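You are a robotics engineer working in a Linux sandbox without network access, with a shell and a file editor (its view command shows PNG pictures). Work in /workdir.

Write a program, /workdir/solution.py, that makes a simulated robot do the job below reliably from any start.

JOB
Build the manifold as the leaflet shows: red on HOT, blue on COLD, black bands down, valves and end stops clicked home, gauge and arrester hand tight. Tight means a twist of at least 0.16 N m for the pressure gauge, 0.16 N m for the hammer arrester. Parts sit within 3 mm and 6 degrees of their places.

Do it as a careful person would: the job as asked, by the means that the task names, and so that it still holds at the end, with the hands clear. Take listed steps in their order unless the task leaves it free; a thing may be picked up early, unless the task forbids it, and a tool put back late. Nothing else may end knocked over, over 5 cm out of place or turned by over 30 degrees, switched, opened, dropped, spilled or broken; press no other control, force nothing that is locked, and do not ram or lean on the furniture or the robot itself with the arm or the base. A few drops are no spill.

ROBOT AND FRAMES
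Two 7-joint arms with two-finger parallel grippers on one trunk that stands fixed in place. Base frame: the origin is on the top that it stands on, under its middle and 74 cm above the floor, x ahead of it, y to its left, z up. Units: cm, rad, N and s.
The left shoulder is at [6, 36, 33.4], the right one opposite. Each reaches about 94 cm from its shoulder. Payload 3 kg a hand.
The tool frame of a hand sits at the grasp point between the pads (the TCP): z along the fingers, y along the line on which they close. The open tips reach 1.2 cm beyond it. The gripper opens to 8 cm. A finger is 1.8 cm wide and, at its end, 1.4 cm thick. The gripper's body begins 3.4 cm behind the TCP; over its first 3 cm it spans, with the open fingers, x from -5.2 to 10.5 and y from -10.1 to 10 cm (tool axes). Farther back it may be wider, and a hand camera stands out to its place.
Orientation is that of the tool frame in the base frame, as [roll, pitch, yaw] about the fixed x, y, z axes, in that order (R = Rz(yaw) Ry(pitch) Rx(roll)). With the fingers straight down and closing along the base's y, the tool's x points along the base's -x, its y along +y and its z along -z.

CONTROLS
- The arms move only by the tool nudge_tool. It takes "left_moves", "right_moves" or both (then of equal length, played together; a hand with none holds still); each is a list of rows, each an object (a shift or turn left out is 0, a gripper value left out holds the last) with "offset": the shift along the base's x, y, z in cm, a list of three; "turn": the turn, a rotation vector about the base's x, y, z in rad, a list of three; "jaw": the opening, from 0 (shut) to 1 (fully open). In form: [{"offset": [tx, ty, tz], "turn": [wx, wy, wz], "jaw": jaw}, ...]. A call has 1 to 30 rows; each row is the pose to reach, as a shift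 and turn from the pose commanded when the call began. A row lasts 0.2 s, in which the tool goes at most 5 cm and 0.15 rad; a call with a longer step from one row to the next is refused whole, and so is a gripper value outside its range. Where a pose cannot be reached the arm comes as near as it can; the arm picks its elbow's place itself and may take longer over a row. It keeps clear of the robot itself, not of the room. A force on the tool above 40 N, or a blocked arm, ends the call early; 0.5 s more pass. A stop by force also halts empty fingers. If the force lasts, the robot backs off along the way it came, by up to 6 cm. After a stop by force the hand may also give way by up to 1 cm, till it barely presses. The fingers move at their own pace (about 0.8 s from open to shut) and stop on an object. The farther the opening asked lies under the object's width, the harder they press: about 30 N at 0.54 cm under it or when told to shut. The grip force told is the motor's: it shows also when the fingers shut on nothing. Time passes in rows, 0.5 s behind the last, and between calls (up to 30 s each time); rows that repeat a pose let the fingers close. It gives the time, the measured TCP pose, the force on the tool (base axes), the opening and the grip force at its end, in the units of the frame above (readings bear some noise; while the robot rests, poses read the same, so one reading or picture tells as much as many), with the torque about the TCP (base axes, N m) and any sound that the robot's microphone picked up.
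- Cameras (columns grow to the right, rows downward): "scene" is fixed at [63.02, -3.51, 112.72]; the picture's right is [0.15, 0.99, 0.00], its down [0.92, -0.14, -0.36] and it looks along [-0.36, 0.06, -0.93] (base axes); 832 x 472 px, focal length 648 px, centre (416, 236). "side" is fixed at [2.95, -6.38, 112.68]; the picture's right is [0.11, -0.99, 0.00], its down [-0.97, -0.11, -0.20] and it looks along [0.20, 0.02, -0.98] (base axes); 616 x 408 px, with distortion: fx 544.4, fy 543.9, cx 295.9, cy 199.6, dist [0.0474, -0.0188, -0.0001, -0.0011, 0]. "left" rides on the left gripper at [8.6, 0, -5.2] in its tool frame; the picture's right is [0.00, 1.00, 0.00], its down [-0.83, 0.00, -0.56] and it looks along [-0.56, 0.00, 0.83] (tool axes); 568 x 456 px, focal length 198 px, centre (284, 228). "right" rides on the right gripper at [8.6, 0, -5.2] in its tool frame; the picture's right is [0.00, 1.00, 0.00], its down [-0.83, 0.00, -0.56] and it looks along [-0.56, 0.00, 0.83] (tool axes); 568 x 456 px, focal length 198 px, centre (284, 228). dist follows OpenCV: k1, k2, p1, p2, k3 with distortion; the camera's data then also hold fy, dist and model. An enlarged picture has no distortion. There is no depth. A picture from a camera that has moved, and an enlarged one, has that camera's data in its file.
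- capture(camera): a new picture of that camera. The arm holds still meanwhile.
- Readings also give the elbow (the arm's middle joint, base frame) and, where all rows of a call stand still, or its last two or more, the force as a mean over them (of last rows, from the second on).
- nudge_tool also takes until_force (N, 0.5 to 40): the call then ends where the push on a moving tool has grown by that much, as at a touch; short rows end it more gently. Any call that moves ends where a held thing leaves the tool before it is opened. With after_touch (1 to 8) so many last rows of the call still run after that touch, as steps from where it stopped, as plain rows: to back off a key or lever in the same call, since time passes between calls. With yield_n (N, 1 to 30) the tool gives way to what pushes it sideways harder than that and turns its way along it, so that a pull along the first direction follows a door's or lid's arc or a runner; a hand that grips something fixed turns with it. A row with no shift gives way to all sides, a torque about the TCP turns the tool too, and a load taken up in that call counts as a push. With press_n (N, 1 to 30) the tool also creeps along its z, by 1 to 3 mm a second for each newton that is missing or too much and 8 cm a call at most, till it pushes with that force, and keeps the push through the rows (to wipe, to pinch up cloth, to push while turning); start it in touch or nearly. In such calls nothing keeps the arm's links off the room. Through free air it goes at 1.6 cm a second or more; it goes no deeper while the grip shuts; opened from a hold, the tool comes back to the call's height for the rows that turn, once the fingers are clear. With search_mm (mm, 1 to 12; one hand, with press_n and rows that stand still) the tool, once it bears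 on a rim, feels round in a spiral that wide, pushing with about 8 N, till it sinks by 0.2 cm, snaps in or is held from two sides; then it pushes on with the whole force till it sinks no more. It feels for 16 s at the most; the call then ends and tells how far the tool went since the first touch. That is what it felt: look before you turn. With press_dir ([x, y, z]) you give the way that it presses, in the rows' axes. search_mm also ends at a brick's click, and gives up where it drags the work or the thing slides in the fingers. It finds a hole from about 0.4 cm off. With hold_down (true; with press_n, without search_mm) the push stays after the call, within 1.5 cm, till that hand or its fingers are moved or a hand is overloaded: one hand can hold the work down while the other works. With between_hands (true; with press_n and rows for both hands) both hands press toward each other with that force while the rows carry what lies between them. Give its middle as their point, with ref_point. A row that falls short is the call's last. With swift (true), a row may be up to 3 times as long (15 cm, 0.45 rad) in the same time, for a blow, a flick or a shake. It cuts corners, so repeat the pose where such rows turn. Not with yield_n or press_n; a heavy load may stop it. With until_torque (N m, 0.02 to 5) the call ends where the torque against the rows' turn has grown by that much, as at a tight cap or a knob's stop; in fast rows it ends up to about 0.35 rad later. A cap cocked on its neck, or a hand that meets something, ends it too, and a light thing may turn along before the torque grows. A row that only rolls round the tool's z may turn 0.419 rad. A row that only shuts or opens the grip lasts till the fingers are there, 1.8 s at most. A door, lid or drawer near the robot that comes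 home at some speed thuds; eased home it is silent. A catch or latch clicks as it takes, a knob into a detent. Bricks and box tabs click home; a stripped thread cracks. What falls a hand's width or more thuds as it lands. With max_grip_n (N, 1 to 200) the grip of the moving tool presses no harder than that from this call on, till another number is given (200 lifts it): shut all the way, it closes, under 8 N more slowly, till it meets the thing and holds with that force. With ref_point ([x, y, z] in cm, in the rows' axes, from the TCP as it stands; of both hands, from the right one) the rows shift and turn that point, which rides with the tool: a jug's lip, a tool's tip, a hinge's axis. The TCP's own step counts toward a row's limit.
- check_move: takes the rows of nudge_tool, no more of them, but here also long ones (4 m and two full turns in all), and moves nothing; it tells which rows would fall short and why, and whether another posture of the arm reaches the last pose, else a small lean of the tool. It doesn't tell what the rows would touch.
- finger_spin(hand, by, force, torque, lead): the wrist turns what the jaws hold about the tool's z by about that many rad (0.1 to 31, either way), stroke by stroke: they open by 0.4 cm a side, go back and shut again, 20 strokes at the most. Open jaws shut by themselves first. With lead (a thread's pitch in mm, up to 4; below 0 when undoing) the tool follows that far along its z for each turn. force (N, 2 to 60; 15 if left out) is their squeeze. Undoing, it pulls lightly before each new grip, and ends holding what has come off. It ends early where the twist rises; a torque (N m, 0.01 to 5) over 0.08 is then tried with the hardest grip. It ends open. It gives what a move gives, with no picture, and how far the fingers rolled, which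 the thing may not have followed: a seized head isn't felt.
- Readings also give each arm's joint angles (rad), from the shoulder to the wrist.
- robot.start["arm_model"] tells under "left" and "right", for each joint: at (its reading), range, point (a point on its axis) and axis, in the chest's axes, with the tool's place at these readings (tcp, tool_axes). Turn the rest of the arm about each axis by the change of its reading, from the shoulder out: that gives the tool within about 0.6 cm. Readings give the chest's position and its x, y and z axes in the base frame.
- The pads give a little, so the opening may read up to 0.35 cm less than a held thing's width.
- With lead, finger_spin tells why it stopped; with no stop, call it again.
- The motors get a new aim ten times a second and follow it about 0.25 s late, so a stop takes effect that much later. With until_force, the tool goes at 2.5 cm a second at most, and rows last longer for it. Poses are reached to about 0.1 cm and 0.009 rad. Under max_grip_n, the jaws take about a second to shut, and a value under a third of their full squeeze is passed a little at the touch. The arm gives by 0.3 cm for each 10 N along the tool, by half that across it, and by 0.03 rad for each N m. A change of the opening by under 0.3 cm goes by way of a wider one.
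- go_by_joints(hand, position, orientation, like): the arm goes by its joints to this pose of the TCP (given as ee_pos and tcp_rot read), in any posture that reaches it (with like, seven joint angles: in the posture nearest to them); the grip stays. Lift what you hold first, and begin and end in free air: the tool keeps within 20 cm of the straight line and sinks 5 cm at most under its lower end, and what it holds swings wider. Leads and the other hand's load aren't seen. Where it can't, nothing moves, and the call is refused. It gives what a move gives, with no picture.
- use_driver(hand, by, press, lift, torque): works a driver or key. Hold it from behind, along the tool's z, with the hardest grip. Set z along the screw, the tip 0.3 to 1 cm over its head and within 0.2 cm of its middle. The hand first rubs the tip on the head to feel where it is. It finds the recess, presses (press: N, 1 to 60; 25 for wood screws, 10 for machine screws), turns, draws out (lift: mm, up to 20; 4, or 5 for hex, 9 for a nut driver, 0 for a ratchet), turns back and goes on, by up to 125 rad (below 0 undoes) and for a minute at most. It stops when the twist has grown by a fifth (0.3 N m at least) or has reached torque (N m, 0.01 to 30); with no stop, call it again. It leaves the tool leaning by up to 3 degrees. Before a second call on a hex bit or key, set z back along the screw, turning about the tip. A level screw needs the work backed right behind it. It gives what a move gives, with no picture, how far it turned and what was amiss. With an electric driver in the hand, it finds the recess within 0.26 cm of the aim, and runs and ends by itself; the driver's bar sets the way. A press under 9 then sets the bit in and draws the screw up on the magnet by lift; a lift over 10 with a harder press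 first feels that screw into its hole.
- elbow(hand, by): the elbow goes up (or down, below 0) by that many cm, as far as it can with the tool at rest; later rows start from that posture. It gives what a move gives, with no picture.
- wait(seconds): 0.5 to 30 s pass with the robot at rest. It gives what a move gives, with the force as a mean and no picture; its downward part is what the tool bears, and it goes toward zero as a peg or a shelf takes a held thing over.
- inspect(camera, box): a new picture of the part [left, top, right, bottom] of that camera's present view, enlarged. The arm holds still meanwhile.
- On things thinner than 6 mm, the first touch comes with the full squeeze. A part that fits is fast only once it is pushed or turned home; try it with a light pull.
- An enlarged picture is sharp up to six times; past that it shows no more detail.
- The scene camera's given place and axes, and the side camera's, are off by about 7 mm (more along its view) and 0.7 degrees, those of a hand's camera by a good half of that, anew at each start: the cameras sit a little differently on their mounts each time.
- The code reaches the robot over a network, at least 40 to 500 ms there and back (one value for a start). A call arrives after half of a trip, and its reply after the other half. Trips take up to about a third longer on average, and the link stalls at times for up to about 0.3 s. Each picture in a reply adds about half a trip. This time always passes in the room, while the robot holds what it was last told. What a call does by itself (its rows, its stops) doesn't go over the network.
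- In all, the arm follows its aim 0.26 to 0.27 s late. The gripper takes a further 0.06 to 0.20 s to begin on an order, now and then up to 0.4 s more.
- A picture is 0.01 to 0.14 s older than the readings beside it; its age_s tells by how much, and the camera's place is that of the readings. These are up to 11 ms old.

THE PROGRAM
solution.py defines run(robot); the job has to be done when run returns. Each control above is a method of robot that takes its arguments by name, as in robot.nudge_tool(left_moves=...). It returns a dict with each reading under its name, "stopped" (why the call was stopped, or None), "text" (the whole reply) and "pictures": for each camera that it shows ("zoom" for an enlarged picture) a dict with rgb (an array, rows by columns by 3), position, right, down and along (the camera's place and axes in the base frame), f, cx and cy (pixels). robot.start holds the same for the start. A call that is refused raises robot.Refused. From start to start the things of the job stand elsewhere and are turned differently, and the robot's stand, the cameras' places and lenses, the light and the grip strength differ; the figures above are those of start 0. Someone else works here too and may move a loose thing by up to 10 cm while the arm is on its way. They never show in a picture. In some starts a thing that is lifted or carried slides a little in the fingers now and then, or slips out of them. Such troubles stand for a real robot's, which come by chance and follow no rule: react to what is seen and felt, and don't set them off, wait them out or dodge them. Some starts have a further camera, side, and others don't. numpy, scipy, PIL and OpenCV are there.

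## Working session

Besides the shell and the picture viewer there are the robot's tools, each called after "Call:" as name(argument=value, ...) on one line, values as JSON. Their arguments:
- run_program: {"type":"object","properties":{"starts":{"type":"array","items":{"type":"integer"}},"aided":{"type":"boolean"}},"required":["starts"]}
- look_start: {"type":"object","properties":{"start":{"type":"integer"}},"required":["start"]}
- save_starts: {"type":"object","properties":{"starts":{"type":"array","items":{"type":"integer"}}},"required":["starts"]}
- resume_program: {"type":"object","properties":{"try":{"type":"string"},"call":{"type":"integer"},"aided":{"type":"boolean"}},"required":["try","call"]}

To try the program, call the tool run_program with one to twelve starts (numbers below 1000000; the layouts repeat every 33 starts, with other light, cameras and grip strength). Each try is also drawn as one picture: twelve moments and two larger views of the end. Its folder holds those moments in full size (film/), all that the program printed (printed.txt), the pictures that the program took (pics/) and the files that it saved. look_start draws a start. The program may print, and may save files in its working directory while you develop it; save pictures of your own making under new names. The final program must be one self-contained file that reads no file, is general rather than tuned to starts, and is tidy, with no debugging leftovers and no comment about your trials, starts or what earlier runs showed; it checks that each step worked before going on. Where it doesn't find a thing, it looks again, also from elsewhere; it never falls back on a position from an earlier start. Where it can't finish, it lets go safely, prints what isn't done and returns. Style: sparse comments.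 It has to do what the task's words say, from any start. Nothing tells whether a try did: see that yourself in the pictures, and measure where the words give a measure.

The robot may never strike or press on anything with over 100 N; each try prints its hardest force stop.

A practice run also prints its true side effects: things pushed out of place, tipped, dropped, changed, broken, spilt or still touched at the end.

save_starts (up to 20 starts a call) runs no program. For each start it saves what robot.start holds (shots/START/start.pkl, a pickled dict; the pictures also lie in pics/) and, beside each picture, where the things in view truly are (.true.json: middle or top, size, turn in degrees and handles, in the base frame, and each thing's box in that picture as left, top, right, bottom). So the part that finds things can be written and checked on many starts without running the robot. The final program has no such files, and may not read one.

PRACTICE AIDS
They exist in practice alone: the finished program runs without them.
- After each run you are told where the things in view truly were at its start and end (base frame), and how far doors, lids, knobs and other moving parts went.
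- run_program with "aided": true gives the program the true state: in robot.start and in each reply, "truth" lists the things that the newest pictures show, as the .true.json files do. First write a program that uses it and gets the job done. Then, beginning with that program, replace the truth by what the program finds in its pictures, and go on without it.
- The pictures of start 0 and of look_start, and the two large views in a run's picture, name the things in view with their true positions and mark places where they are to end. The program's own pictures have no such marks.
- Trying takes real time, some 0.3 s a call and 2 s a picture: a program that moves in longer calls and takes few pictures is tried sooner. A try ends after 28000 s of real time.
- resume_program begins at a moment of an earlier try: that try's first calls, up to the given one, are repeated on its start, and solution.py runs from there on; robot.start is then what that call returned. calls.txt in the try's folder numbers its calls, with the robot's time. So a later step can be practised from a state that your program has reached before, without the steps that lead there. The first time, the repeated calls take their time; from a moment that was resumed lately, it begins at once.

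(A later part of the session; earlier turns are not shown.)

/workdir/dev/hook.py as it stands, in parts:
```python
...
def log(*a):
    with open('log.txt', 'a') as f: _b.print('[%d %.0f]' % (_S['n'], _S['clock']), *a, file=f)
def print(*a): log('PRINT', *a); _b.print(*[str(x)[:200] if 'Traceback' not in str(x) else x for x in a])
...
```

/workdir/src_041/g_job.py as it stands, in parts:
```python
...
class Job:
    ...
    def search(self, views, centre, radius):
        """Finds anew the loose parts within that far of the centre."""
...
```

```bash
cd /workdir; grep -v "joints\|unwind\|  ->" runs/041_start26/log.txt | cut -c1-230 | awk -F'[[ ]' '$2>20 && $2<800' | grep -n "" | sed -n '1,200p' | cut -d: -f2- | grep -v "^\[[0-9]* [0-9]*\] search" | tail -64
```

```text
[279 675]   stopped: stopped in row 5 (left hand): the held thing left the tool; the commanded pose is now the measured one
[279 675] PRINT valve 1 on HOT: the valve slipped out of the fingers
[296 694] GRASP left rval(41.96,36.62,0.90 m0.82) y-0.26 l0.00 cost 0.4 open 3.7
[307 708]   held rval(0.09,0.00,5.46 ax -0.00,-0.00,-1.00 m0.83) w 2.3
[315 716]   hold v42 True d -0.00,0.01,-0.00 -0.01,0.10,-1.13 m0.78 y-0.78 l-0.00
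[321 724]   touch 42.01,5.71,9.78 F 1.18,0.48,-0.94
[322 726]   SEARCH 41.99,5.74,9.64 -0.52,0.86,1.48
[323 730]   stopped: stopped in row 11 (left hand): it sank and bears again, or is held from two sides; the commanded pose is now the measured one
[337 747]   insert valve 1 on HOT True 0.11,-0.08,0.04
[343 756] GRASP left rval(39.30,24.01,0.90 m0.75) y-1.83 l0.00 cost 0.7 open 3.7
[355 772]   held rval(-0.07,-0.00,5.46 ax 0.01,0.00,-1.00 m0.85) w 2.36
[364 782]   hold v46 True d 0.00,0.01,-0.00 0.00,0.28,0.00 m0.77 y0.44 l0.01
[372 793]   touch 42.07,-1.26,9.60 F -0.23,0.47,0.51
[391 816]   insert valve 2 on HOT True -0.04,-0.01,-0.08
[397 827] GRASP left rval(28.92,39.02,0.90 m0.83) y-0.35 l0.45 cost 3.6 open 3.7
[407 840]   held rval(-2.45,0.00,5.16 ax 0.43,-0.00,-0.90 m0.88) w 2.33
[416 851]   hold v50 True d -0.07,0.02,0.11 -0.03,-0.02,-0.02 m0.77 y2.54 l0.44
[435 877]   insert valve 3 on HOT True 0.01,-0.03,-0.17
[450 895] inspect v53 valve 1 on HOT True d 0.01,-0.02,0.06 r 0.15,0.45,-2.40 m0.81 | T -0.04,0.02,0.03 y-91 t1
[450 895] inspect v53 valve 2 on HOT True d -0.01,-0.01,0.02 r -0.11,-0.00,-1.50 m0.78 | T -0.08,0.01,0.03 y-89 t0
[450 895] inspect v53 valve 3 on HOT True d 0.00,0.04,0.04 r 0.15,-0.84,161.69 m0.84 | T 0.99,-0.09,0.03 y74 t0
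[451 895] GRASP left rval(42.22,-8.14,7.72 m0.84) y-0.93 l0.01 cost 1.6 open 3.7
[461 909]   held rval(-0.07,-0.00,5.56 ax 0.00,0.00,-1.00 m0.95) w 2.34
[477 921]   press_home True -0.83,0.31,2.76 -0.00,-0.01,0.06
[492 938] inspect v65 valve 1 on HOT True d 0.02,-0.01,0.01 r 0.31,0.45,-0.89 m0.83 | T -0.05,-0.01,0.03 y-91 t1
[492 938] inspect v65 valve 2 on HOT True d -0.01,-0.02,-0.06 r 0.25,0.35,-1.33 m0.80 | T -0.09,-0.01,0.03 y-89 t0
[492 938] inspect v65 valve 3 on HOT True d 0.01,-0.00,-0.06 r 0.74,-0.95,131.80 m0.83 | T 0.88,-0.41,0.03 y44 t1
[493 938] GRASP left rval(42.22,-8.14,7.62 m0.83) y-0.84 l0.01 cost 1.6 open 3.7
[506 958]   held rval(0.05,-0.00,5.59 ax 0.00,-0.00,-1.00 m0.95) w 2.37
[524 973]   press_home True 0.53,-0.76,4.80 0.02,0.07,-0.06
[546 1007]   track -0.04,-0.02,0.00 0.0184
[546 1007] inspect v77 valve 1 on HOT True d 0.02,0.00,0.00 r 0.43,0.57,-1.76 m0.81 | T -0.02,0.02,0.03 y-91 t0
[546 1007] inspect v77 valve 2 on HOT True d 0.00,-0.02,-0.03 r -0.11,0.38,-0.83 m0.82 | T -0.05,0.02,0.03 y-89 t0
[546 1007] inspect v77 valve 3 on HOT True d 0.01,0.01,-0.04 r 0.24,0.28,95.92 m0.85 | T 0.62,-0.48,0.03 y8 t0
[547 1007] GRASP left rval(42.18,-8.20,7.64 m0.85) y-0.68 l0.00 cost 1.5 open 3.7
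[557 1021]   held rval(0.00,0.00,5.53 ax 0.00,0.00,-1.00 m0.93) w 2.31
[573 1033]   press_home True 0.67,3.15,1.46 0.02,-0.02,-0.03
[589 1052] inspect v89 valve 1 on HOT True d 0.02,-0.01,-0.02 r 0.34,0.65,-1.62 m0.83 | T -0.01,0.00,0.03 y-91 t0
[589 1052] inspect v89 valve 2 on HOT True d 0.00,-0.02,-0.07 r 0.22,0.25,-1.16 m0.87 | T -0.05,-0.00,0.03 y-89 t0
[589 1052] inspect v89 valve 3 on HOT True d 0.01,-0.01,-0.07 r 1.00,-0.29,55.27 m0.84 | T 0.21,-0.50,0.03 y-32 t1
[591 1055] GRASP left bval(36.43,31.96,0.90 m0.85) y-0.09 l0.15 cost 0.7 open 3.7
[602 1070]   held bval(-0.75,0.00,5.35 ax 0.14,0.00,-0.99 m0.82) w 2.35
[610 1076]   hold v93 True d -0.05,0.01,0.05 -0.01,-0.83,-0.00 m0.69 y-0.06 l0.14
[636 1110]   insert valve 1 on COLD True -0.03,0.05,0.04
[639 1112] GRASP left bval(28.95,24.98,0.90 m0.73) y-1.05 l0.45 cost 1.9 open 3.7
[650 1128]   held bval(-2.42,-0.00,5.00 ax 0.43,0.00,-0.90 m0.89) w 2.35
[658 1134]   hold v97 True d -0.08,0.01,0.27 -0.28,0.53,0.52 m0.90 y-1.00 l0.44
[685 1169]   insert valve 2 on COLD True 0.02,-0.00,-0.19
[688 1172] GRASP left bval(33.62,39.86,0.90 m0.80) y1.13 l0.45 cost 2.8 open 3.7
[699 1188]   held bval(-2.48,-0.00,5.00 ax 0.43,-0.00,-0.90 m0.96) w 2.38
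[708 1200]   hold v101 True d -0.08,0.01,0.21 0.00,0.09,0.00 m0.93 y-3.03 l0.44
[732 1232]   insert valve 3 on COLD True -0.04,0.01,-0.17
[747 1250]   track -0.05,0.05,-0.00 0.0226
[747 1250] inspect v104 valve 1 on COLD True d 0.03,0.01,0.01 r 0.71,1.24,0.73 m0.74 | T 0.01,-0.00,0.03 y-89 t0
[747 1250] inspect v104 valve 2 on COLD True d 0.01,-0.00,-0.02 r -0.01,0.28,0.03 m0.72 | T -0.05,-0.01,0.03 y-89 t0
[747 1250] inspect v104 valve 3 on COLD True d 0.01,-0.04,-0.04 r 0.55,0.32,2.48 m0.80 | T -0.01,-0.01,0.03 y-88 t1
[752 1258] GRASP right rris(42.51,-20.52,0.90 m0.93) y1.22 l0.00 cost 0.8 open 2.5
[763 1273]   held rris(-0.02,-0.00,5.91 ax -0.00,0.00,-1.00 m0.99) w 1.17
[770 1280]   hold v107 True d -0.02,-0.02,1.94 0.03,-0.45,0.00 m0.57 y1.65 l0.00
[789 1306]   press_home False -0.41,-0.75,-0.01 -0.07,-0.16,-1.16
[792 1310]   hold v108 True d 0.12,0.01,0.92 0.01,1.81,-0.00 m0.47 y1.64 l0.01
[792 1310]   insert riser 1 on HOT False 0.07,-0.15,2.81
[792 1310] set_down
[797 1317]   hold v109 True d 0.04,-0.02,-0.01 0.07,0.38,-0.00 m0.53 y2.09 l-0.02
```

```bash
cd /workdir; cat src/f_plan.py
```

```text
# ---------------------------------------------------------------- choosing grasps


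@dataclass(frozen=True)
class Grip:
    """How a shape is held: the tool's height on it, the stretch fit for the pads, its width there,
    the tilt that it rights itself from, and the height of a shoulder that the pads must stay over."""
    height: float
    stretch: tuple
    width: float
    tilt: float = 0.0
    shoulder: float = -9.0


GRIPS = {GAUGE: Grip(4.3, (3.1, 5.3), 4.95), ARRESTER: Grip(7.5, (2.6, 9.2), 2.75), VALVE: Grip(5.4, (4.2, 5.75), 2.36, 0.08, 4.15),
         RISER: Grip(5.9, (0.1, 7.7), 1.25), STOP: Grip(1.75, (0.3, 2.3), 2.25, 0.33)}
YAWS, LEANS = np.arange(72) * np.pi / 36, np.arange(-7, 8) * 0.15
DIRECT, STAND_UP, SHIFT = range(3)
SPARE, FIRM = 1.3, 0.5


@dataclass(eq=False)
class Grasp:
    cost: float
    arm: Arm
    part: Part
    p: np.ndarray
    R: np.ndarray
    opening: float


def sweep_costs(arm, bench, p, R, widths):
    """Infinite where the hand cannot go in along its fingers to these poses, and dearer where it is a close thing."""
    cost, points = arm.strain(p, R), hand_points(*widths)
    for back in (0, 0.7, 1.5, 3, 5, STANDOFF, 12):
        free = np.isfinite(cost)
        there = (p - back * R[:, :, 2])[free], R[free]
        cost[free] += np.where(np.minimum(bench.room(points, *there), arm.wrist_room(bench, *there)) > 0.12, 0, np.inf)
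    free = np.isfinite(cost)
    margin = arm.margin(points, p[free], R[free])
    cost[free] += 1.5 * ramp(-bench.room(points, p[free], R[free], wide=True), -0.6, 1.0)
    cost[free] += np.where(margin > -0.4, 8 * ramp(-margin, -0.3, 0.4), np.inf)
    return cost


def viewpoints(arm, target, bench, eyes, count):
    """Tool poses that look down on the target, each from as new a side as can be; eyes gathers the camera's places."""
    x, y, z, yaw, lean = every(np.arange(-16, 17, 4), np.arange(-16, 17, 4), max(target[2], 12) + np.array([12, 16]), YAWS[::4], [0, 0.45])
    p, R = target * [1, 1, 0] + np.stack([x, y, z], -1), tool(yaw, lean)
    eye = p + R @ LENS_PLACE
    sight = np.einsum("ni,nij->nj", unit(target - eye), R @ LENS_AXES)
    cost = 4 * arm.strain(p, R) + 9 * ramp(-p[:, 0], -20, -10) + 8 * np.hypot(sight[:, 0], sight[:, 1] + 0.3) + 0.1 * np.linalg.norm(target - eye, axis=1)
    points, order = hand_points(8.0)[::3], np.argsort(cost)[:500]
    p, R, eye, cost = p[order], R[order], eye[order], cost[order]
    cost[(np.minimum(bench.room(points, p, R, wide=True), arm.margin(points, p, R)) < 2) | (arm.wrist_room(bench, p, R) < 2)] = np.inf
    for _ in range(count):
        crowding = sum(np.exp(-((eye - other) ** 2).sum(1) / 200) for other in eyes)
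        k = np.argmin(cost + 5 * crowding + 0.15 * np.linalg.norm(rotvec(R @ arm.R.T), axis=1))
        if np.isfinite(cost[k]):
            eyes.append(eye[k])
            yield p[k], R[k]


def upright_lean(axis):
    """The tool's lean at which a part with this axis (in the tool's frame) stands upright."""
    return np.arctan2(axis[..., 0], -axis[..., 2])


def seat_costs(arm, goal, bench):
    """What it costs to put a part in its place, by the tool's lean and its yaw from the goal's x axis."""
    lean, yaw = every(LEANS, YAWS)
    grip, R = GRIPS[goal.shape], tool(yaw + bearing(goal.R[:, 0]), lean)
    cost = sweep_costs(arm, bench, np.tile(goal.at(grip.height), (len(R), 1)), R, [grip.width + SPARE])
    cost += np.where(lean > 0, 2, 5) * np.abs(lean) + 4 * (goal.shape in THREADED) * (lean != 0)
    return with_leeway(cost.reshape(len(LEANS), -1), goal.shape)


def with_leeway(cost, shape):
    """The cost by yaw, with room to either side, and for a thread room to turn it clockwise."""
    return np.max([np.roll(cost, k, -1) for k in range(-1, 7 if shape in THREADED else 2)], 0)


def pad_contact(grip, foot, axis):
    """How long a stretch of the part lies between the pads, from its foot and axis in the tool's frame."""
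    ends = (np.array([[-0.8, -0.7], [0.8, 1.1]]) - foot[..., None, ::2]) / (axis[..., None, ::2] + 1e-9)
    return np.minimum(ends.max(-2).min(-1), grip.stretch[1]) - np.maximum(ends.min(-2).max(-1), grip.stretch[0])


def hand_choices(arm, part, plain):
    """Yaws and leans of the tool, shifts of the part from the middle of the pads, and heights on it that are worth a try."""
    axis, out = part.R[:, 2], (part.p - arm.shoulder) * [1, 1, 0]
    height = GRIPS[part.shape].height
    if abs(axis[2]) < 0.9:
        leans = np.arange(-12, 22) / 20
        if plain:
            return every(bearing(axis) + [0, np.pi], leans, [0, -0.3, -0.6], 0, [0, 0.35], height)
        heights = height - np.array([0, 1.5, 3, 4]) if part.shape in (RISER, ARRESTER) else height
        return every(bearing(axis) + np.add.outer([0, np.pi], [0, -0.2, 0.2]), leans, np.arange(-3, 3) / 4, [0, -0.6, 0.6, -1.2, 1.2, -2.2, 2.2],
                     [0, 0.35, 0.7, 1.0], heights)
    if axis[2] < 0:
        height = 3.9 if part.shape is GAUGE else 0.8
    if plain:
        return every(YAWS, LEANS[4:], 0, 0, [0, 0.35], height)
    if np.linalg.norm(out) < 14:
        return every(bearing(out) + np.arange(-7, 8) / 8, np.arange(17, 27) / 25, np.arange(-4, 3) / 4, np.arange(-4, 5) * 0.55, np.arange(6) / 4, height)
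    return every(YAWS, LEANS[4:], [0, -0.5, 0.5], [0, -1.2, 1.2, -2.2, 2.2], [0, 0.35, 0.7], height)


def grasps(arm, part, bench, seating, plain=True, worst=SHIFT):
    """The arm's grasps of a part, roughly the cheapest first."""
    grip, axis = GRIPS[part.shape], part.R[:, 2]
    if not np.isfinite(arm.strain(part.p + UP * 10, tool(YAWS[::6]))).any() and arm.side * part.p[1] < 0:
        return
    yaw, lean, x, y, z, height = hand_choices(arm, part, plain)
    R, centre = tool(yaw, lean), np.stack([x, y, z], -1)
    held_axis = axis @ R
    if axis[2] > -0.9:
        height = np.maximum(height, grip.shoulder + 1.2 * np.abs(held_axis[:, 2]) + 0.9 * np.abs(held_axis[:, 0]))
    height = height[:, None]
    p = part.p + axis * height - np.einsum("nij,nj->ni", R, centre)
    opening = grip.width + SPARE + 2 * np.abs(y)
    contact = pad_contact(grip, centre - held_axis * height, held_axis)
    low, high, r = part.shape.stack[:, :3].T
    rear = (z[:, None] + held_axis[:, 2:] * (np.r_[low, high] - height) - np.sqrt(1.0001 - held_axis[:, 2:] ** 2) * np.r_[r, r]).min(1)

    upright = upright_lean(held_axis)
    row = np.rint((upright + 0.045 * np.sign(upright) - LEANS[0]) / 0.15).astype(int)
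    handle = bearing(np.einsum("nij,nj->ni", tool(0 * yaw, upright), part.R[:, 0] @ R))
    padded = np.pad(seating, ((1, 1), (0, 0)), constant_values=np.inf)
    row, column = (row + 1).clip(0, len(padded) - 1), np.rint(-handle / YAWS[1]).astype(int) % len(YAWS)
    seat_cost = padded[row, column] if part.shape is VALVE else padded.min(1)[row]

    standing = upright - np.clip(upright, -grip.tilt, grip.tilt)
    corners = np.array([[0.9, 1.2], [-0.9, 1.2], [10.8, -3.4], [-5.3, -3.4]])
    depth = (np.cos(standing)[:, None] * corners[:, 1] - np.sin(standing)[:, None] * corners[:, 0]).max(1)
    stands = (np.abs(standing) < 1.0) & ((p - part.p) @ axis > depth + 0.2)
    kind = np.where(np.isfinite(seat_cost) & (contact > FIRM + 0.25), DIRECT, np.where(stands, STAND_UP, SHIFT))
    cost = np.where(kind == DIRECT, seat_cost, 8 * kind + 2 * np.abs(standing)) + np.abs(lean)
    cost += 3 * np.abs(y) + np.abs(x) + 1.5 * z + 4 * ramp(-contact, -1.4, -0.3) + 15 * np.abs(held_axis[:, 1])

    order = np.flatnonzero((kind <= worst) & (contact > 0.35) & (rear > -3.2) & (opening <= 8.1) & np.isfinite(arm.strain(p, R)))
    corners = np.concatenate(hand_boxes(grip.width))
    order = order[(bench.room(corners, p[order], R[order]) > 0.12) & (arm.margin(corners, p[order], R[order]) > -0.4)]
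    order = order[np.argsort(cost[order] + arm.strain(p[order], R[order]) + 8 * ramp(-arm.margin(corners, p[order], R[order]), -0.3, 0.4))]
    for start in range(0, len(order), 300):
        batch = order[start:start + 300]
        for wide in np.unique(opening[batch]):
            some = batch[opening[batch] == wide]
            cost[some] += sweep_costs(arm, bench, p[some], R[some], np.arange(wide, grip.width - 0.1, -SPARE))
        for k in batch[np.argsort(cost[batch])]:
            if np.isfinite(cost[k]):
                yield Grasp(cost[k], arm, part, p[k], R[k], opening[k])


def resting_places(arm, bench, board):
    """Tool poses that set the held part down in the open, upright if it can be, and how the part then rests."""
    held, grip = arm.held, GRIPS[arm.held.shape]
    openness = sum(ndi.distance_transform_edt(np.isclose(bench.bare, level), bench.CELL) for level in (0, MAT_TOP))
    to_things = ndi.distance_transform_edt(bench.bare < 2, bench.CELL)
    spots = board.at(plane(TABLE[0] + [4, 8, 0], TABLE[-1] - 3, 2.0, 0.0).reshape(-1, 3))
    spots = spots[(np.linalg.norm((spots - arm.shoulder)[:, :2], axis=1) > 17) & (bench.height(openness, spots) > held.shape.radius + 0.8)]
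    spots[:, 2] = bench.height(bench.bare, spots)
    standing = upright_lean(held.R[:, 2])
    for goal in (0.0, np.copysign(np.pi / 2, standing)):
        slack = max(grip.tilt, 0.3 * bool(goal))
        leans = np.unique([standing - goal - np.clip(standing - goal, -s, s) for s in np.linspace(0, slack, 4)])
        leans = leans[np.abs(leans) < 1.1]
        if not len(leans):
            continue
        k, yaw, lean = every(np.arange(len(spots)), YAWS[::3], leans)
        R, octant = tool(yaw, lean) @ swing(held.R[:, 2], unit(held.R[:, 2] * [1, 0, 1])), yaw // (np.pi / 4)
        p = spots[k] - R @ (held.middle if goal else held.p)
        p[:, 2] = spots[k, 2] - (R[:len(leans), 2] @ np.concatenate(held.hulls()).T).min(1)[np.arange(len(k)) % len(leans)]
        covered = spots[k] + np.linspace(-0.5, 0.5, 5)[:, None, None] * heading(yaw) * held.shape.length * bool(goal)
        edge = bench.height(openness, covered).min(0)
        cost = (3 * np.abs(standing - goal - lean) + 0.02 * np.linalg.norm(p - arm.p, axis=1) - spots[k, 2]
                - 0.3 * np.minimum(bench.height(to_things, spots[k]), 10) - 0.3 * np.minimum(edge, 5))
        order = np.flatnonzero((edge > held.shape.radius + 0.8) & np.isfinite(arm.strain(p, R)))
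        order = order[bench.room(np.concatenate(hand_boxes(grip.width)), p[order], R[order]) > 0.12]
        order = order[np.argsort(cost[order] + arm.strain(p[order], R[order]))]
        order = order[np.sort(np.unique(8 * k[order] + octant[order], return_index=True)[1])]
        for batch in np.array_split(order, len(order) // 50 + 1):
            cost[batch] += sweep_costs(arm, bench, p[batch], R[batch], [grip.width, grip.width + SPARE])
            batch = batch[np.argsort(cost[batch])]
            for n in batch[np.sort(np.unique(octant[batch], return_index=True)[1])]:
                if np.isfinite(cost[n]):
                    part = held.carried(p[n], R[n])
                    axis = unit(part.R[:, 2] * [1, 1, 0]) if goal else UP
                    foot = spots[k[n]] + (UP * held.shape.radius - axis * held.shape.length / 2) * bool(goal)
                    yield p[n], R[n], replace(part, p=foot, R=swing(part.R[:, 2], axis) @ part.R)
```

```bash
cd /workdir; python3 dev/rv.py 041_start26 3 0.7 48 49 50 107 108 109; sed -n '/^def settle/,$p' src/c_parts.py; cat dev/rv.py
```

```text
def settle(guess, views, others, ground):
    """Fits a resting part to the views, with its colour, its right end up and its handle."""
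    def fitted(*poses):
        return [refine(pose, views, others, ground, (1, 1, 1, *[0.015 if pose.standing else 0.2] * 3)) for pose in poses]

    def sunk(fit):
        return max(-fit.gaps(ground)[1] - fit.shape.sunk - 0.25, 0)

    fits = fitted(guess, guess.reversed()) if guess.shape is RISER or not guess.upright else fitted(guess)
    if guess.shape is STOP and (not guess.upright or sunk(fits[0]) or fits[0].match < 0.6):
        resting = np.r_[guess.middle[:2], ground.height(ground.bare, guess.middle) + STOP.radius]
        rivals = [(guess.middle, UP)] + [(resting, axis) for axis in (UP, *heading(np.arange(8) * np.pi / 4))]
        fits += fitted(*(Part(STOP, middle - axis * STOP.length / 2, frame(axis, [0.8, 0.6, 0.013])) for middle, axis in rivals))
    agreement, contrast = likeness(fits, views, others)
    return dress(fits[np.argmax([fit.match + 0.05 * fit.upright - sunk(fit) for fit in fits] + agreement + 0.5 * contrast)], views)


def dress(part, views):
    """Settles a part's colour, and where a valve's handle points."""
    if part.shape is VALVE:
        rolls = part.R @ turn(np.outer(np.arange(0, 2 * np.pi, 0.01), UP))
        points = part.p + HANDLE_POINTS @ rolls.transpose(0, 2, 1)
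    elif part.shape is RISER:
        rolls, points = [part.R], part.at(np.linspace(3, 7.5, 20)[None, :, None])
    else:
        return part
    seen = sum(view.trust(part.middle) * view.colours(points)[..., RED:BLUE + 1] for view in views)
    seen = ndi.gaussian_filter1d(seen.mean(1), 8, axis=0, mode="wrap")
    roll, colour = np.unravel_index(seen.argmax(), seen.shape)
    return replace(part, R=rolls[roll], colour=RED + int(colour))


def true_handle(part, views, others, ground):
    """A valve turned a little, to where the edges of its handle show."""
    for _ in range(2 * (part.shape is VALVE)):
        guess = Part(HANDLE, np.array([2.2, -1.5, 3.1]), frame([0, 1, 0], UP)).carried(part.p, part.R)
        handle = refine(guess, views, others, ground, (0.15, 0.3, 0.03, 0.01, 0.01, 0.15), part.R, 0.3).within(part.p, part.R)
        if handle.match > (0.55 if len(views) < 3 else 0.3):
            part = replace(part, R=part.R @ turn(UP * (0.8 * bearing(handle.middle) + 0.2 * (bearing(handle.R[:, 2]) - np.pi / 2))))
    return part


def edge_offsets(part, view, reach, hidden, ground):
    """For points on the part's outline: the direction across it, and how far off the picture shows that edge."""
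    points, across, before, behind = part.shape.outline((view.eye - part.p) @ part.R)
    points, across = part.p + points @ part.R.T, across @ part.R.T
    sight = points[:, None] + unit(view.eye - points)[:, None] * np.arange(0, 4, 0.4)[:, None]
    under = ground.height(ground.bare, sight)
    bare = ((under < 2) | (sight[..., 2] > under + 0.2)).all(1)
    pixel = np.linalg.norm(view.eye - part.middle) / view.f
    step, span = 0.5 * pixel, int(max(4, 0.2 / pixel))
    offsets = step * np.arange(-int(reach / step) - span - 2, int(reach / step) + span + 3)
    uv = view.project(points[:, None] + across[:, None] * offsets[:, None])
    clear = bare & view.shows(uv).all(1) & (sample(hidden, uv).max(1) == 0)
    pixels = sample(view.rgb, uv)
    says = np.cumsum(np.einsum("nsk,nk->ns", view.materials(pixels), WORTH[behind] - WORTH[before]), 1)
    change = (says[:, 2 * span:] - 2 * says[:, span:-span] + says[:, :-2 * span]) / span
    slope = np.linalg.norm(np.diff(ndi.gaussian_filter1d(np.sqrt(pixels + 12), 1.5, axis=1), axis=1), axis=-1)[:, span:1 - span]
    middles = offsets[span:-span] + step / 2
    peak = (slope * ramp(change, 0.2, 1.5) * (1.5 - np.abs(middles) / (reach + pixel))).argmax(1)
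    rows, near = np.arange(len(peak)), np.abs(np.arange(len(middles)) - peak[:, None]) <= 3
    weight = np.maximum(slope - 0.5 * slope[rows, peak, None], 1e-9) * near
    found = weight @ middles / weight.sum(1)
    return points[clear], across[clear], found[clear], (ramp(change[rows, peak], 0.3, 1.0) / (0.02 + 0.4 * pixel))[clear]


def refine(part, views, others, ground, give, axes=np.eye(3), reach=0.4):
    """Fits the pose to the edges in the views; give is how far it may shift along and turn about the axes.
    Returns the fitted part, whose match is the share of its outline that was found."""
    guess, fit = part, replace(part)
    views = [view for view in views if view.sees(part.middle)]
    hidden = [hiding(part, view, others) for view in views]
    prior = np.kron(np.eye(2), axes.T) / np.array(give)[:, None]
    fit.match = 0.0
    for wide in np.geomspace(reach, 0.1, 5) if views else ():
        points, across, found, sure = map(np.concatenate, zip(*(edge_offsets(fit, v, wide, h, ground) for v, h in zip(views, hidden))))
        if (sure > 0).sum() < 12:
            return replace(guess, match=0.0)
        rows = np.c_[across, np.cross(points - fit.middle, across)]
        drift, step = np.r_[fit.middle - guess.middle, rotvec(fit.R @ guess.R.T)], np.zeros(6)
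        for scale in (0.7 * wide, 0.4 * wide, 0.25 * wide, 0.25 * wide):
            weight = 0.1 * sure ** 2 / (1 + ((rows @ step - found) / scale) ** 2)
            step = np.linalg.solve(rows.T * weight @ rows + prior.T @ prior, rows.T @ (weight * found) - prior.T @ prior @ drift)
        middle, fit.R = fit.middle + step[:3], turn(step[3:]) @ fit.R
        fit.p = middle - fit.R[:, 2] * fit.shape.length / 2
        fit.match = np.mean((sure > 0) & (np.abs(rows @ step - found) < 0.1))
    return fit


def likeness(poses, views, others):
    """For rival poses of one thing: how well the colours in the views agree with each, and how plainly its white
    collet or black band stands out from the rest."""
    first, seen, colours, weights = poses[0], [], [], []
    reach = np.hypot(first.shape.length / 2, first.shape.radius) + max(np.linalg.norm(pose.middle - first.middle) for pose in poses)
    grid = plane((-reach, -reach), (reach, reach), first.shape.radius / 14, 0).reshape(-1, 3)
    for view in views:
        points = first.middle + grid @ frame(view.eye - first.middle, [0.8, 0.6, 0.013]).T
        uv = view.project(points)
        clear = view.shows(uv) & (sample(hiding(first, view, others), uv) == 0)
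        seen.append(view.materials(sample(view.rgb, uv)[clear]))
        colours.append([pose.shape.cast((view.eye - pose.p) @ pose.R, (points[clear] - view.eye) @ pose.R)[1] for pose in poses])
        weights.append(np.full(clear.sum(), min(view.f / np.linalg.norm(view.eye - first.middle), 20) ** 2))
    shares = (np.hstack(colours)[..., None] == np.arange(WOOD)) * np.concatenate(weights)[:, None]
    sums, areas = shares.transpose(0, 2, 1) @ np.concatenate(seen), shares.sum(1)
    whole = areas.sum(1).max() + 1e-9
    mark = BLACK if first.shape is RISER else WHITE
    marked = sums[..., mark] / (areas + 0.01 * whole)
    return (sums * WORTH[:WOOD]).sum((1, 2)) / whole, marked[:, mark] - np.delete(marked, mark, 1).max(1)


def hiding(part, view, others):
    return view.cover([hull for hull in others if not behind_part(hull, part, view)]).view(np.uint8)


def behind_part(hull, part, view):
    return np.linalg.norm(hull - view.eye, axis=1).min() > np.linalg.norm(part.middle - view.eye) + part.shape.length / 3


exec(open('/workdir/dev/lib.py').read())
def mkpart(t): return Part([x for x in SHAPES if x.name==t[0]][0],t[1].copy(),t[2].copy(),t[3],t[4])
def loadrun(r):
    d=pickle.load(open(sorted(glob.glob(f'/workdir/runs/{r}/views.pkl')+glob.glob(f'/workdir/runs/{r}_*/views.pkl'))[0],'rb'))
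    cams={}
    for h,(e,w) in d['cams'].items(): cams[h]=Camera(); cams[h].error,cams[h].wood=e,w
    def view(k):
        q=d['views'][k]; rgb=cv2.imdecode(q['jpg'],1)
        v=View(cams[q['hand']],q['p'],q['R'],q['width'],dict(q,rgb=rgb)); v.rgb=rgb; v.q=q; return v
    b=Board(*d['board']); return d,view,b,Bench([b.at(h) for h in(MAT,*WOODWORK)])
def outline(v,part,im,c=(0,255,0)):
    pts=part.shape.outline((v.eye-part.p)@part.R)[0]
    for u in v.project(part.p+pts@part.R.T): cv2.circle(im,(int(u[0]*4-2),int(u[1]*4-2)),3,c,-1,cv2.LINE_AA,2)
    return im
if __name__=='__main__' and sys.argv[0].endswith('rv.py'):
    d,view,b,ground=loadrun(sys.argv[1]); ims=[]
    for k in sys.argv[4:]:
        v=view(int(k)); im=v.rgb.copy()
        for n in v.q['notes']: outline(v,mkpart(n[1]),im)
        cv2.putText(im,k,(5,25),0,.8,(255,255,0),2); ims.append(im)
    sheet(ims,int(sys.argv[2]),float(sys.argv[3]))
```

View /workdir/v/a.png

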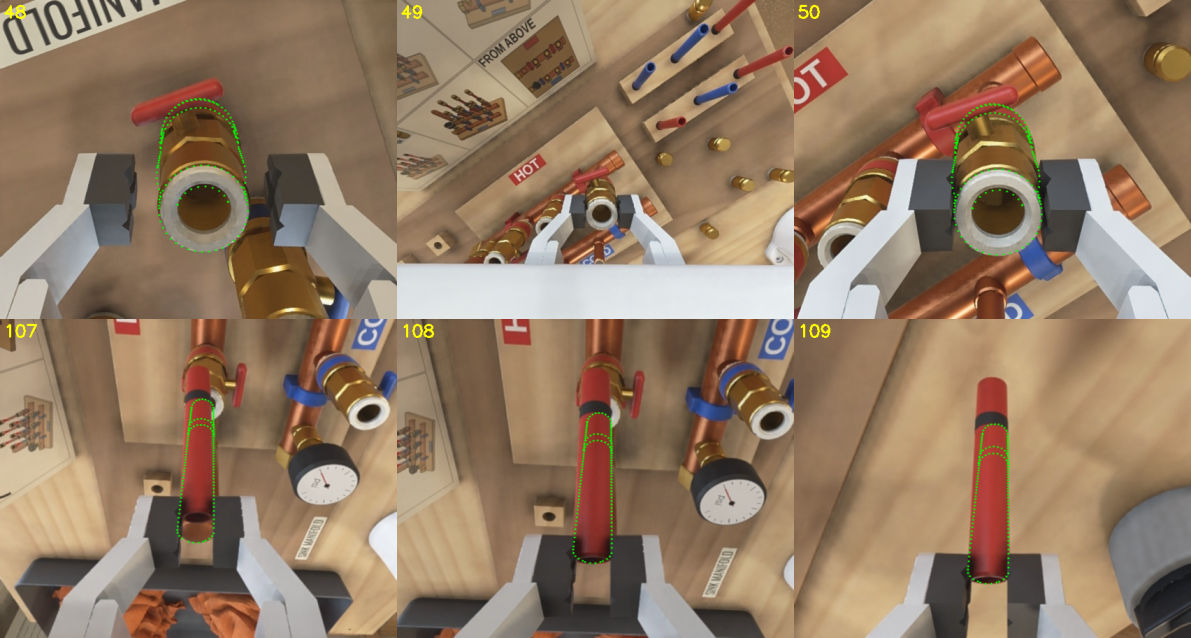

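```bash
cd /workdir; python3 - <<'EOF'
import re,glob,numpy as np
for f in sorted(glob.glob('runs/037*/log.txt')+glob.glob('runs/041*/log.txt')):
    last=''
    for l in open(f):
        if 'GRASP' in l: last=l.split()[4][:4]
        m=re.search(r'hold v(\d+) (\w+) d (\S+) (\S+) m(\S+)',l)
        if m:
            d=np.array(m[3].split(','),float); r=np.array(m[4].split(','),float)
            if abs(d).max()>.4 or abs(r).max()>4 or float(m[5])<.6: print(f[5:16],last,l.strip()[:100])
EOF
grep -v "joints\|unwind\|  ->" runs/041_start31/log.txt | cut -c1-230 | grep -B4 -A14 "fingers missed"
```

```text
037_start10 rval [404 883]   hold v50 True d -1.17,-0.00,1.27 3.76,0.38,-4.05 m0.64 y-0.63 l0.76
037_start10 rval [410 896]   hold v51 True d -0.41,0.00,0.45 0.08,0.19,-0.10 m0.59 y0.79 l0.74
037_start14 end( [982 1675]   hold v105 True d -0.11,0.00,-0.01 -0.00,-2.10,-0.00 m0.48 y0.85 l0.75
037_start20 end( [1115 1959]   hold v125 True d -0.05,-0.00,-0.01 -0.00,-0.83,-0.00 m0.55 y-0.59 l0.75
037_start6/ bval [582 1248]   hold v73 True d -0.44,0.01,0.41 -0.33,0.13,0.34 m0.83 y-0.70 l0.75
037_start6/ end( [1068 2002]   hold v120 True d -0.04,-0.00,0.02 -0.00,-0.50,-0.00 m0.48 y0.75 l0.75
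037_start8/ rval [262 685]   hold v39 True d -0.08,0.00,0.01 0.93,-1.23,-5.68 m0.95 y-1.01 l0.15
037_start8/ rval [345 815]   hold v47 True d -0.22,0.01,0.43 1.44,0.99,-2.19 m0.69 y-0.58 l0.59
041_start10 rval [367 814]   hold v45 True d -0.78,-0.00,0.82 4.05,-0.20,-4.30 m0.71 y-0.63 l0.75
041_start10 rval [374 825]   hold v46 True d -0.43,0.00,0.45 0.19,-0.14,-0.23 m0.66 y0.78 l0.76
041_start10 end( [1040 1708]   hold v110 True d -0.04,-0.00,-0.02 -0.00,-0.88,-0.00 m0.52 y0.84 l0.75
041_start18 bval [565 1124]   hold v70 True d -0.08,0.00,0.37 0.01,1.88,0.00 m0.59 y-0.05 l0.46
041_start18 rris [892 1560]   hold v123 True d 0.04,-0.00,1.66 -0.02,0.57,0.00 m0.93 y1.65 l-0.01
041_start18 end( [1364 2230]   hold v172 True d 0.00,-0.00,0.00 0.00,0.87,-0.00 m0.50 y1.06 l-0.41
041_start23 end( [1006 1757]   hold v107 True d -0.07,0.00,-0.01 -0.00,-1.50,-0.00 m0.48 y1.55 l0.75
041_start24 rris [713 1374]   hold v72 True d -0.15,-0.00,1.73 0.00,1.20,0.00 m0.94 y1.54 l0.14
041_start24 end( [1073 1896]   hold v108 True d -0.90,0.00,1.79 -0.00,-1.02,-0.00 m0.93 y1.37 l0.46
041_start24 end( [1157 2028]   hold v118 True d -0.02,0.00,0.04 -0.00,1.57,0.00 m0.49 y-1.04 l0.41
041_start24 end( [1347 2328]   hold v139 True d 0.01,0.00,0.02 -0.00,0.29,0.00 m0.52 y1.05 l-0.45
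041_start26 rris [770 1280]   hold v107 True d -0.02,-0.02,1.94 0.03,-0.45,0.00 m0.57 y1.65 l0.00
041_start26 rris [792 1310]   hold v108 True d 0.12,0.01,0.92 0.01,1.81,-0.00 m0.47 y1.64 l0.01
041_start26 rris [797 1317]   hold v109 True d 0.04,-0.02,-0.01 0.07,0.38,-0.00 m0.53 y2.09 l-0.02
041_start28 bval [485 1053]   hold v56 True d -0.09,0.02,0.46 1.25,1.28,-2.72 m0.87 y-1.02 l0.45
041_start29 bval [581 1110]   hold v65 True d -0.16,0.00,0.30 3.91,1.24,-4.31 m0.84 y-0.70 l0.75
041_start29 end( [979 1641]   hold v101 True d -0.45,0.00,0.26 -0.00,0.35,-0.00 m0.95 y0.06 l0.75
041_start29 end( [1060 1753]   hold v107 True d -0.05,-0.00,-0.01 -0.00,-1.00,-0.00 m0.47 y0.76 l0.77
041_start31 rval [365 758]   hold v45 True d -0.00,-0.01,0.07 4.05,0.10,-3.27 m0.76 y-0.11 l0.90
041_start31 bris [754 1264]   hold v82 True d 0.09,-0.01,1.50 0.02,0.78,-0.00 m0.52 y1.82 l-0.02
041_start31 bris [780 1300]   hold v83 True d 0.14,0.01,0.18 0.02,1.85,-0.00 m0.48 y0.79 l-0.03
[799 1320] inspect v86 valve 2 on COLD True d -0.01,0.06,-0.07 r -0.93,-1.34,-2.33 m0.88 | T -0.13,0.02,0.03 y-90 t1
[801 1323] GRASP right bris(58.55,-31.94,0.00 m0.52) y0.87 l0.00 cost 0.0 open 2.5
[805 1327]   confirm v87 0.34,0.23,0.00 m0.55
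[811 1335]   confirm v88 0.38,0.26,-0.00 m0.51
[813 1338] PRINT riser 2 on COLD: the fingers missed the riser
[827 1350] search 58.55,-31.94,2.00 14 views 89 3 [0, 0, 0, 2, 6] bris(57.49,-32.95,0.60 ax 0.71,0.71,0.00 m0.99) missing []
[829 1353] GRASP right bris(37.54,-27.46,0.90 m0.94) y1.13 l0.15 cost 0.5 open 2.5
[839 1366]   held bris(-0.82,0.00,5.79 ax 0.14,0.00,-0.99 m0.95) w 1.21
[846 1372]   hold v94 True d 0.02,-0.01,0.01 0.02,0.06,0.00 m0.95 y1.82 l0.14
[862 1393]   press_home True -0.28,-2.62,8.72 -0.09,0.04,0.01
[862 1393]   insert riser 2 on COLD True -0.09,0.04,0.01
[865 1396] GRASP right bris(57.49,-32.95,0.60 ax 0.71,0.71,0.00 m0.99) y0.79 l0.10 cost 20.8 open 2.5
[876 1416]   held bris(1.91,-0.00,1.15 ax -0.99,-0.00,-0.10 m1.00) w 1.12
[877 1418]   insert riser 3 on COLD None 29.73,-24.60,-8.25
[877 1418] set_down
[883 1421]   hold v97 True d -0.00,-0.00,0.01 0.00,0.25,-0.01 m1.00 y0.79 l0.10
[889 1429]   touch 57.80,-34.69,0.66 F 0.77,-0.66,0.58
[891 1432]   put bris(57.79,-34.69,0.63 ax 0.71,0.71,0.00 m1.00) y0.78 l0.10
[892 1432] GRASP right bris(57.79,-34.69,0.63 ax 0.71,0.71,0.00 m1.00) y0.79 l0.00 cost 20.6 open 2.5
```

```bash
cd /workdir; f(){ grep -v "joints\|unwind\|  ->" runs/041_start$1/log.txt | cut -c1-200; }; f 24 | awk -F'[[ ]' '$2>1050' | head -64
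```

```text
[1052 1866] search 25.58,-39.27,2.00 14 views 103 3 [0, 0, 0, 0, 3] end(33.15,-37.14,1.90 ax 0.92,0.40,0.06 m0.77) missing []
[1054 1869] GRASP right end(21.21,-22.31,0.90 m0.78) y0.70 l0.45 cost 3.7 open 3.5
[1066 1887]   held end(-0.80,-0.00,1.58 ax 0.44,-0.00,-0.90 m1.00) w 2.19
[1073 1896]   hold v108 True d -0.90,0.00,1.79 -0.00,-1.02,-0.00 m0.93 y1.37 l0.46
[1073 1896]   insert end stop 1 on COLD False -0.01,0.04,1.95
[1073 1896] set_down
[1080 1908]   hold v109 True d -0.01,0.01,0.03 -0.01,0.05,-0.01 m1.00 y-0.27 l0.48
[1084 1916]   touch 58.44,-33.90,-0.31 F 0.19,0.21,0.85
[1086 1919]   put end(58.53,-33.96,0.00 m0.93) y-0.27 l0.47
[1100 1937] inspect v112 riser 1 on COLD True d -0.03,-0.02,0.04 r 0.15,-0.21,-0.00 m0.85 | T -0.08,0.02,0.05 y-47 t0
[1102 1941] GRASP right end(58.53,-33.96,0.00 m0.93) y0.79 l0.00 cost 0.5 open 3.5
[1114 1961]   confirm v114 -0.18,0.11,-0.02 m0.94
[1116 1965]   held end(0.03,0.00,1.73 ax -0.00,0.00,-1.00 m0.94) w 2.21
[1123 1974]   hold v115 True d 0.00,0.00,0.03 -0.00,0.72,0.00 m0.97 y1.89 l-0.01
[1135 1994]   insert end stop 1 on COLD True 0.02,-0.04,-0.01
[1138 1997] GRASP right end(33.15,-37.14,1.90 ax 0.92,0.40,0.06 m0.77) y0.41 l0.50 cost 20.4 open 3.5
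[1149 2018]   held end(1.15,0.00,1.19 ax -0.87,0.00,-0.50 m0.88) w 2.19
[1150 2019]   insert end stop 2 on COLD None 5.37,-35.70,-12.86
[1150 2019] set_down
[1157 2028]   hold v118 True d -0.02,0.00,0.04 -0.00,1.57,0.00 m0.49 y-1.04 l0.41
[1165 2041]   touch 57.84,-32.88,0.98 F -0.82,-0.46,1.05
[1168 2046]   put end(57.91,-32.87,1.15 ax 0.50,-0.87,0.00 m0.88) y-1.05 l0.39
[1169 2046] GRASP right end(57.91,-32.87,1.15 ax 0.50,-0.87,0.00 m0.88) y-1.05 l0.80 cost 7.4 open 3.5
[1173 2052]   confirm v119 0.04,-0.15,-0.21 m0.96
[1179 2065]   held end(0.59,-0.00,1.17 ax -0.73,0.00,-0.68 m0.83) w 2.21
[1180 2066]   insert end stop 2 on COLD None 30.42,-31.54,-13.69
[1180 2066] set_down
[1187 2077]   hold v121 False d 0.00,0.00,0.00 -0.00,0.00,-0.00 m0.83 y2.10 l-0.49
[1191 2084]   touch 30.46,-33.93,1.15 F 0.83,0.10,1.61
[1194 2089]   put end(30.53,-33.98,0.90 m0.83) y2.10 l-0.49
[1200 2101] GRASP right end(30.53,-33.98,0.90 m0.83) y0.61 l0.45 cost 1.8 open 3.5
[1210 2117]   held end(-0.75,-0.00,1.55 ax 0.43,-0.00,-0.90 m0.98) w 2.21
[1211 2119] PRINT end stop 2 on COLD: the end stop slipped out of the fingers
[1228 2142] search 30.54,-34.05,2.00 14 views 124 3 [0, 0, 0, 0, 2] end(30.50,-33.99,0.90 m0.96) missing []
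[1230 2145] GRASP right end(30.50,-33.99,0.90 m0.96) y0.61 l0.45 cost 1.8 open 3.5
[1244 2168]   held end(-0.69,0.00,1.60 ax 0.43,-0.00,-0.90 m0.98) w 2.2
[1251 2177]   hold v129 True d -0.14,0.00,0.08 -0.00,-2.24,-0.00 m1.00 y0.84 l0.45
[1274 2211]   insert end stop 2 on COLD True 0.15,0.23,-0.08
[1277 2215] GRASP right end(15.44,-22.98,1.12 ax -1.00,0.04,0.01 m0.77) y0.16 l0.70 cost 28.5 open 3.5
[1286 2229]   confirm v131 -0.05,0.05,-0.31 m0.86
[1288 2233]   held end(-1.50,-0.00,0.03 ax 0.77,0.00,0.64 m0.86) w 2.19
[1289 2235]   insert end stop 3 on COLD None -11.24,-12.44,-14.04
[1289 2235] set_down
[1296 2245]   hold v132 True d -0.03,0.00,0.04 0.00,-1.96,-0.00 m1.00 y2.36 l0.37
[1299 2251]   touch 55.60,-32.97,1.56 F -0.49,-0.34,1.24
[1302 2256]   put end(55.65,-33.08,1.15 ax 0.71,-0.71,-0.00 m0.86) y2.35 l0.40
[1303 2256] GRASP right end(55.65,-33.08,1.15 ax 0.71,-0.71,-0.00 m0.86) y-0.79 l0.80 cost 6.2 open 3.5
[1309 2267] PRINT end stop 3 on COLD: the end stop is not where it was
[1325 2292] search 56.53,-33.96,2.00 14 views 134 3 [0, 0, 0, 0, 1] end(55.29,-32.66,1.10 ax 0.71,-0.71,-0.02 m0.92) missing []
[1327 2297] GRASP right end(55.29,-32.66,1.10 ax 0.71,-0.71,-0.02 m0.92) y-0.78 l0.80 cost 8.5 open 3.5
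[1339 2317]   held end(0.45,0.00,1.36 ax -0.70,-0.00,-0.71 m0.80) w 2.19
[1340 2319]   insert end stop 3 on COLD None 27.54,-24.18,-13.86
[1340 2319] set_down
[1347 2328]   hold v139 True d 0.01,0.00,0.02 -0.00,0.29,0.00 m0.52 y1.05 l-0.45
[1355 2341]   touch 58.63,-34.11,0.27 F 0.38,0.07,0.52
[1357 2344]   put end(58.53,-33.96,0.00 m0.80) y1.05 l-0.45
[1358 2344] GRASP right end(58.53,-33.96,0.00 m0.80) y0.79 l0.00 cost 0.1 open 3.5
[1362 2349]   confirm v140 0.01,-0.30,-0.01 m0.92
[1366 2356]   confirm v141 0.01,-0.30,-0.02 m0.93
[1367 2358]   stopped: stopped in row 3 (right hand): the held thing left the tool; the commanded pose is now the measured one
[1368 2360]   held end(0.02,-0.00,1.85 ax -0.00,0.00,-1.00 m0.93) w 2.23
[1375 2368]   hold v142 True d -0.00,0.00,-0.03 0.00,0.52,-0.00 m0.89 y1.66 l-0.01
[1391 2393]   insert end stop 3 on COLD True 0.02,-0.01,0.01
[1407 2415] inspect v145 end stop 1 on HOT True d 0.08,0.02,0.24 r 1.39,0.47,-0.00 m0.81
```

```bash
cd /workdir; f(){ grep -v "joints\|unwind\|  ->" runs/041_start$1/log.txt | cut -c1-220; }; f 18 | awk -F'[[ ]' '$2>1130' | head -80;  f 18 | grep "valve 3 on COLD"
```

```text
[1142 1906] search 36.80,6.14,2.00 14 views 147 3 [0, 0, 0, 0, 6] end(39.88,1.13,2.80 m0.62) missing []
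[1144 1910] GRASP right end(44.43,-41.38,0.90 m0.91) y0.61 l0.00 cost 0.6 open 3.5
[1155 1927]   held end(-0.02,0.00,1.79 ax -0.01,0.00,-1.00 m0.93) w 2.24
[1162 1935]   hold v152 True d -0.03,-0.00,0.07 -0.00,0.92,0.00 m1.00 y1.73 l-0.00
[1171 1948]   insert end stop 1 on HOT True -0.01,0.03,-0.02
[1174 1951] GRASP right end(28.98,-27.48,0.90 m0.84) y0.96 l0.45 cost 1.8 open 3.5
[1184 1967]   held end(-0.75,0.00,1.60 ax 0.44,0.00,-0.90 m1.00) w 2.25
[1191 1976]   hold v155 True d -0.15,0.00,0.09 0.00,-2.42,0.00 m1.00 y2.35 l0.45
[1209 2002]   insert end stop 2 on HOT True -0.06,0.09,-0.11
[1212 2005] GRASP right end(26.08,-41.19,0.90 m0.78) y0.26 l0.60 cost 2.2 open 3.5
[1221 2020] PRINT end stop 3 on HOT: the end stop is not where it was
[1238 2042] search 26.08,-41.19,2.00 14 views 158 3 [0, 0, 0, 0, 4] end(29.75,-32.03,0.90 m0.86) end(22.49,-33.38,0.90 m0.81) missing []
[1240 2045] GRASP right end(29.75,-32.03,0.90 m0.86) y0.70 l0.45 cost 1.8 open 3.5
[1251 2062]   held end(-0.80,0.00,1.57 ax 0.44,0.00,-0.90 m1.00) w 2.25
[1258 2070]   hold v163 True d -0.15,0.00,0.09 -0.00,-2.43,-0.00 m0.91 y0.86 l0.45
[1275 2094]   insert end stop 3 on HOT True 0.11,0.10,-0.06
[1278 2097] GRASP right end(22.49,-33.38,0.90 m0.81) y0.52 l0.75 cost 3.3 open 3.5
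[1288 2114]   held end(-1.22,0.00,1.21 ax 0.69,-0.00,-0.72 m0.98) w 2.2
[1295 2123]   hold v166 True d -0.11,0.00,-0.03 -0.00,-2.41,-0.00 m0.60 y1.13 l0.76
[1312 2147]   insert end stop 1 on COLD True 0.16,0.19,0.14
[1315 2150] GRASP right end(15.45,-21.58,1.10 ax -1.00,-0.05,0.01 m0.68) y0.05 l0.70 cost 28.1 open 3.5
[1325 2168]   held end(-1.35,-0.00,-0.15 ax 0.76,0.00,0.64 m0.89) w 2.18
[1326 2170]   insert end stop 2 on COLD None -10.80,-18.52,-13.81
[1326 2170] set_down
[1333 2182]   hold v169 True d -0.03,-0.00,0.02 -0.00,-1.28,0.00 m1.00 y2.88 l0.37
[1341 2194]   touch 55.37,-31.78,1.67 F -1.07,0.26,1.15
[1344 2198]   put end(55.29,-31.67,1.15 ax 0.97,-0.26,-0.00 m0.89) y2.88 l0.40
[1345 2198] GRASP right end(55.29,-31.67,1.15 ax 0.97,-0.26,-0.00 m0.89) y-0.26 l0.80 cost 7.4 open 3.5
[1351 2210]   confirm v170 -0.41,0.17,-0.09 m1.00
[1355 2217]   confirm v171 -0.38,0.15,-0.06 m0.86
[1357 2220]   held end(0.42,-0.00,1.25 ax -0.67,-0.00,-0.74 m0.86) w 2.16
[1358 2222]   insert end stop 2 on COLD None 27.50,-30.27,-13.85
[1358 2222] set_down
[1364 2230]   hold v172 True d 0.00,-0.00,0.00 0.00,0.87,-0.00 m0.50 y1.06 l-0.41
[1368 2237]   touch 58.50,-34.00,0.37 F 0.56,0.07,0.45
[1370 2240]   put end(58.50,-34.00,0.00 m0.86) y1.04 l-0.42
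[1371 2240] GRASP right end(58.50,-34.00,0.00 m0.86) y0.79 l0.00 cost 0.1 open 3.5
[1375 2244]   confirm v173 -0.14,-0.29,-0.01 m0.92
[1379 2250]   confirm v174 -0.13,-0.28,-0.01 m0.95
[1380 2252]   stopped: stopped in row 3 (right hand): the held thing left the tool; the commanded pose is now the measured one
[1381 2254]   held end(-0.03,-0.00,1.75 ax -0.00,0.00,-1.00 m0.95) w 2.24
[1388 2262]   hold v175 True d -0.03,-0.00,0.07 0.00,0.98,-0.00 m1.00 y1.79 l-0.00
[1405 2286]   insert end stop 2 on COLD True 0.04,-0.04,-0.05
[1420 2304] inspect v178 end stop 3 on COLD False None
[1479 2388] search 32.51,-1.49,0.00 60 views 179 12 [0, 0, 0, 0, 1] missing []
[1492 2406] inspect v193 end stop 3 on COLD False None
[1550 2476] search 32.51,-1.49,0.00 60 views 194 12 [0, 0, 0, 0, 1] missing []
[1562 2491] inspect v208 end stop 3 on COLD False None
[1620 2571] search 32.51,-1.49,0.00 60 views 209 12 [0, 0, 0, 0, 1] missing []
[1620 2571] PRINT Stopped: no end stop is in sight and in reach
[1623 2578] PRINT Not done: valve 3 on COLD, end stop 3 on COLD
[1623 2578] end
[676 1278]   insert valve 3 on COLD True 0.04,-0.02,-0.19
[694 1310] inspect v81 valve 3 on COLD True d 0.00,-0.03,-0.03 r 0.75,-0.50,158.37 m0.86 | T 0.98,-0.23,0.03 y71 t1
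[736 1359] inspect v93 valve 3 on COLD True d 0.00,0.02,-0.01 r -0.14,0.32,129.75 m0.78 | T 0.81,-0.32,0.03 y43 t0
[782 1415] inspect v105 valve 3 on COLD True d 0.01,-0.00,-0.02 r 0.08,-0.17,89.36 m0.86 | T 0.52,-0.53,0.03 y3 t0
[829 1472] inspect v117 valve 3 on COLD True d 0.01,-0.00,-0.02 r -0.16,0.54,49.35 m0.85 | T 0.25,-0.40,0.03 y-36 t0
[1623 2578] PRINT Not done: valve 3 on COLD, end stop 3 on COLD
```

```bash
cd /workdir; f(){ grep -v "joints\|unwind\|  ->" runs/041_start$1/log.txt | cut -c1-220; }; f 18 | awk -F'[[ ]' '$2>1085 && $2<1143'; echo; f 18 | awk -F'[[ ]' '$2>640 && $2<680'; python3 dev/rv.py 041_start18 3 0.7 147 148 149 75 76 78
```

```text
[1093 1825] inspect v141 riser 1 on COLD True d 0.11,0.06,0.07 r -0.44,0.40,0.00 m1.00 | T 0.11,0.09,0.15 y-40 t0
[1093 1825] inspect v141 riser 2 on COLD True d 0.09,-0.03,-0.03 r -0.45,-0.13,-0.00 m0.93 | T 0.13,-0.02,0.05 y-51 t0
[1093 1825] inspect v141 riser 3 on COLD True d -0.00,0.04,-0.05 r -0.47,0.44,0.00 m1.00 | T -0.05,-0.02,0.05 y-56 t0
[1095 1828] GRASP right end(58.50,-32.00,0.00 m1.00) y0.87 l0.00 cost 0.6 open 3.5
[1105 1848]   held end(-0.00,0.00,1.80 ax -0.00,-0.00,-1.00 m0.91) w 2.23
[1110 1855]   heard thud
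[1110 1855] PRINT end stop 1 on HOT: the end stop slipped out of the fingers
[1127 1885] inspect v146 end stop 1 on HOT False None
[1142 1906] search 36.80,6.14,2.00 14 views 147 3 [0, 0, 0, 0, 6] end(39.88,1.13,2.80 m0.62) missing []

[644 1232]   held bval(-3.21,-0.00,4.70 ax 0.57,0.00,-0.82 m0.90) w 2.31
[653 1246]   hold v78 True d -0.10,0.00,0.22 -1.50,1.00,2.20 m0.82 y2.58 l0.60
[676 1278]   insert valve 3 on COLD True 0.04,-0.02,-0.19
```

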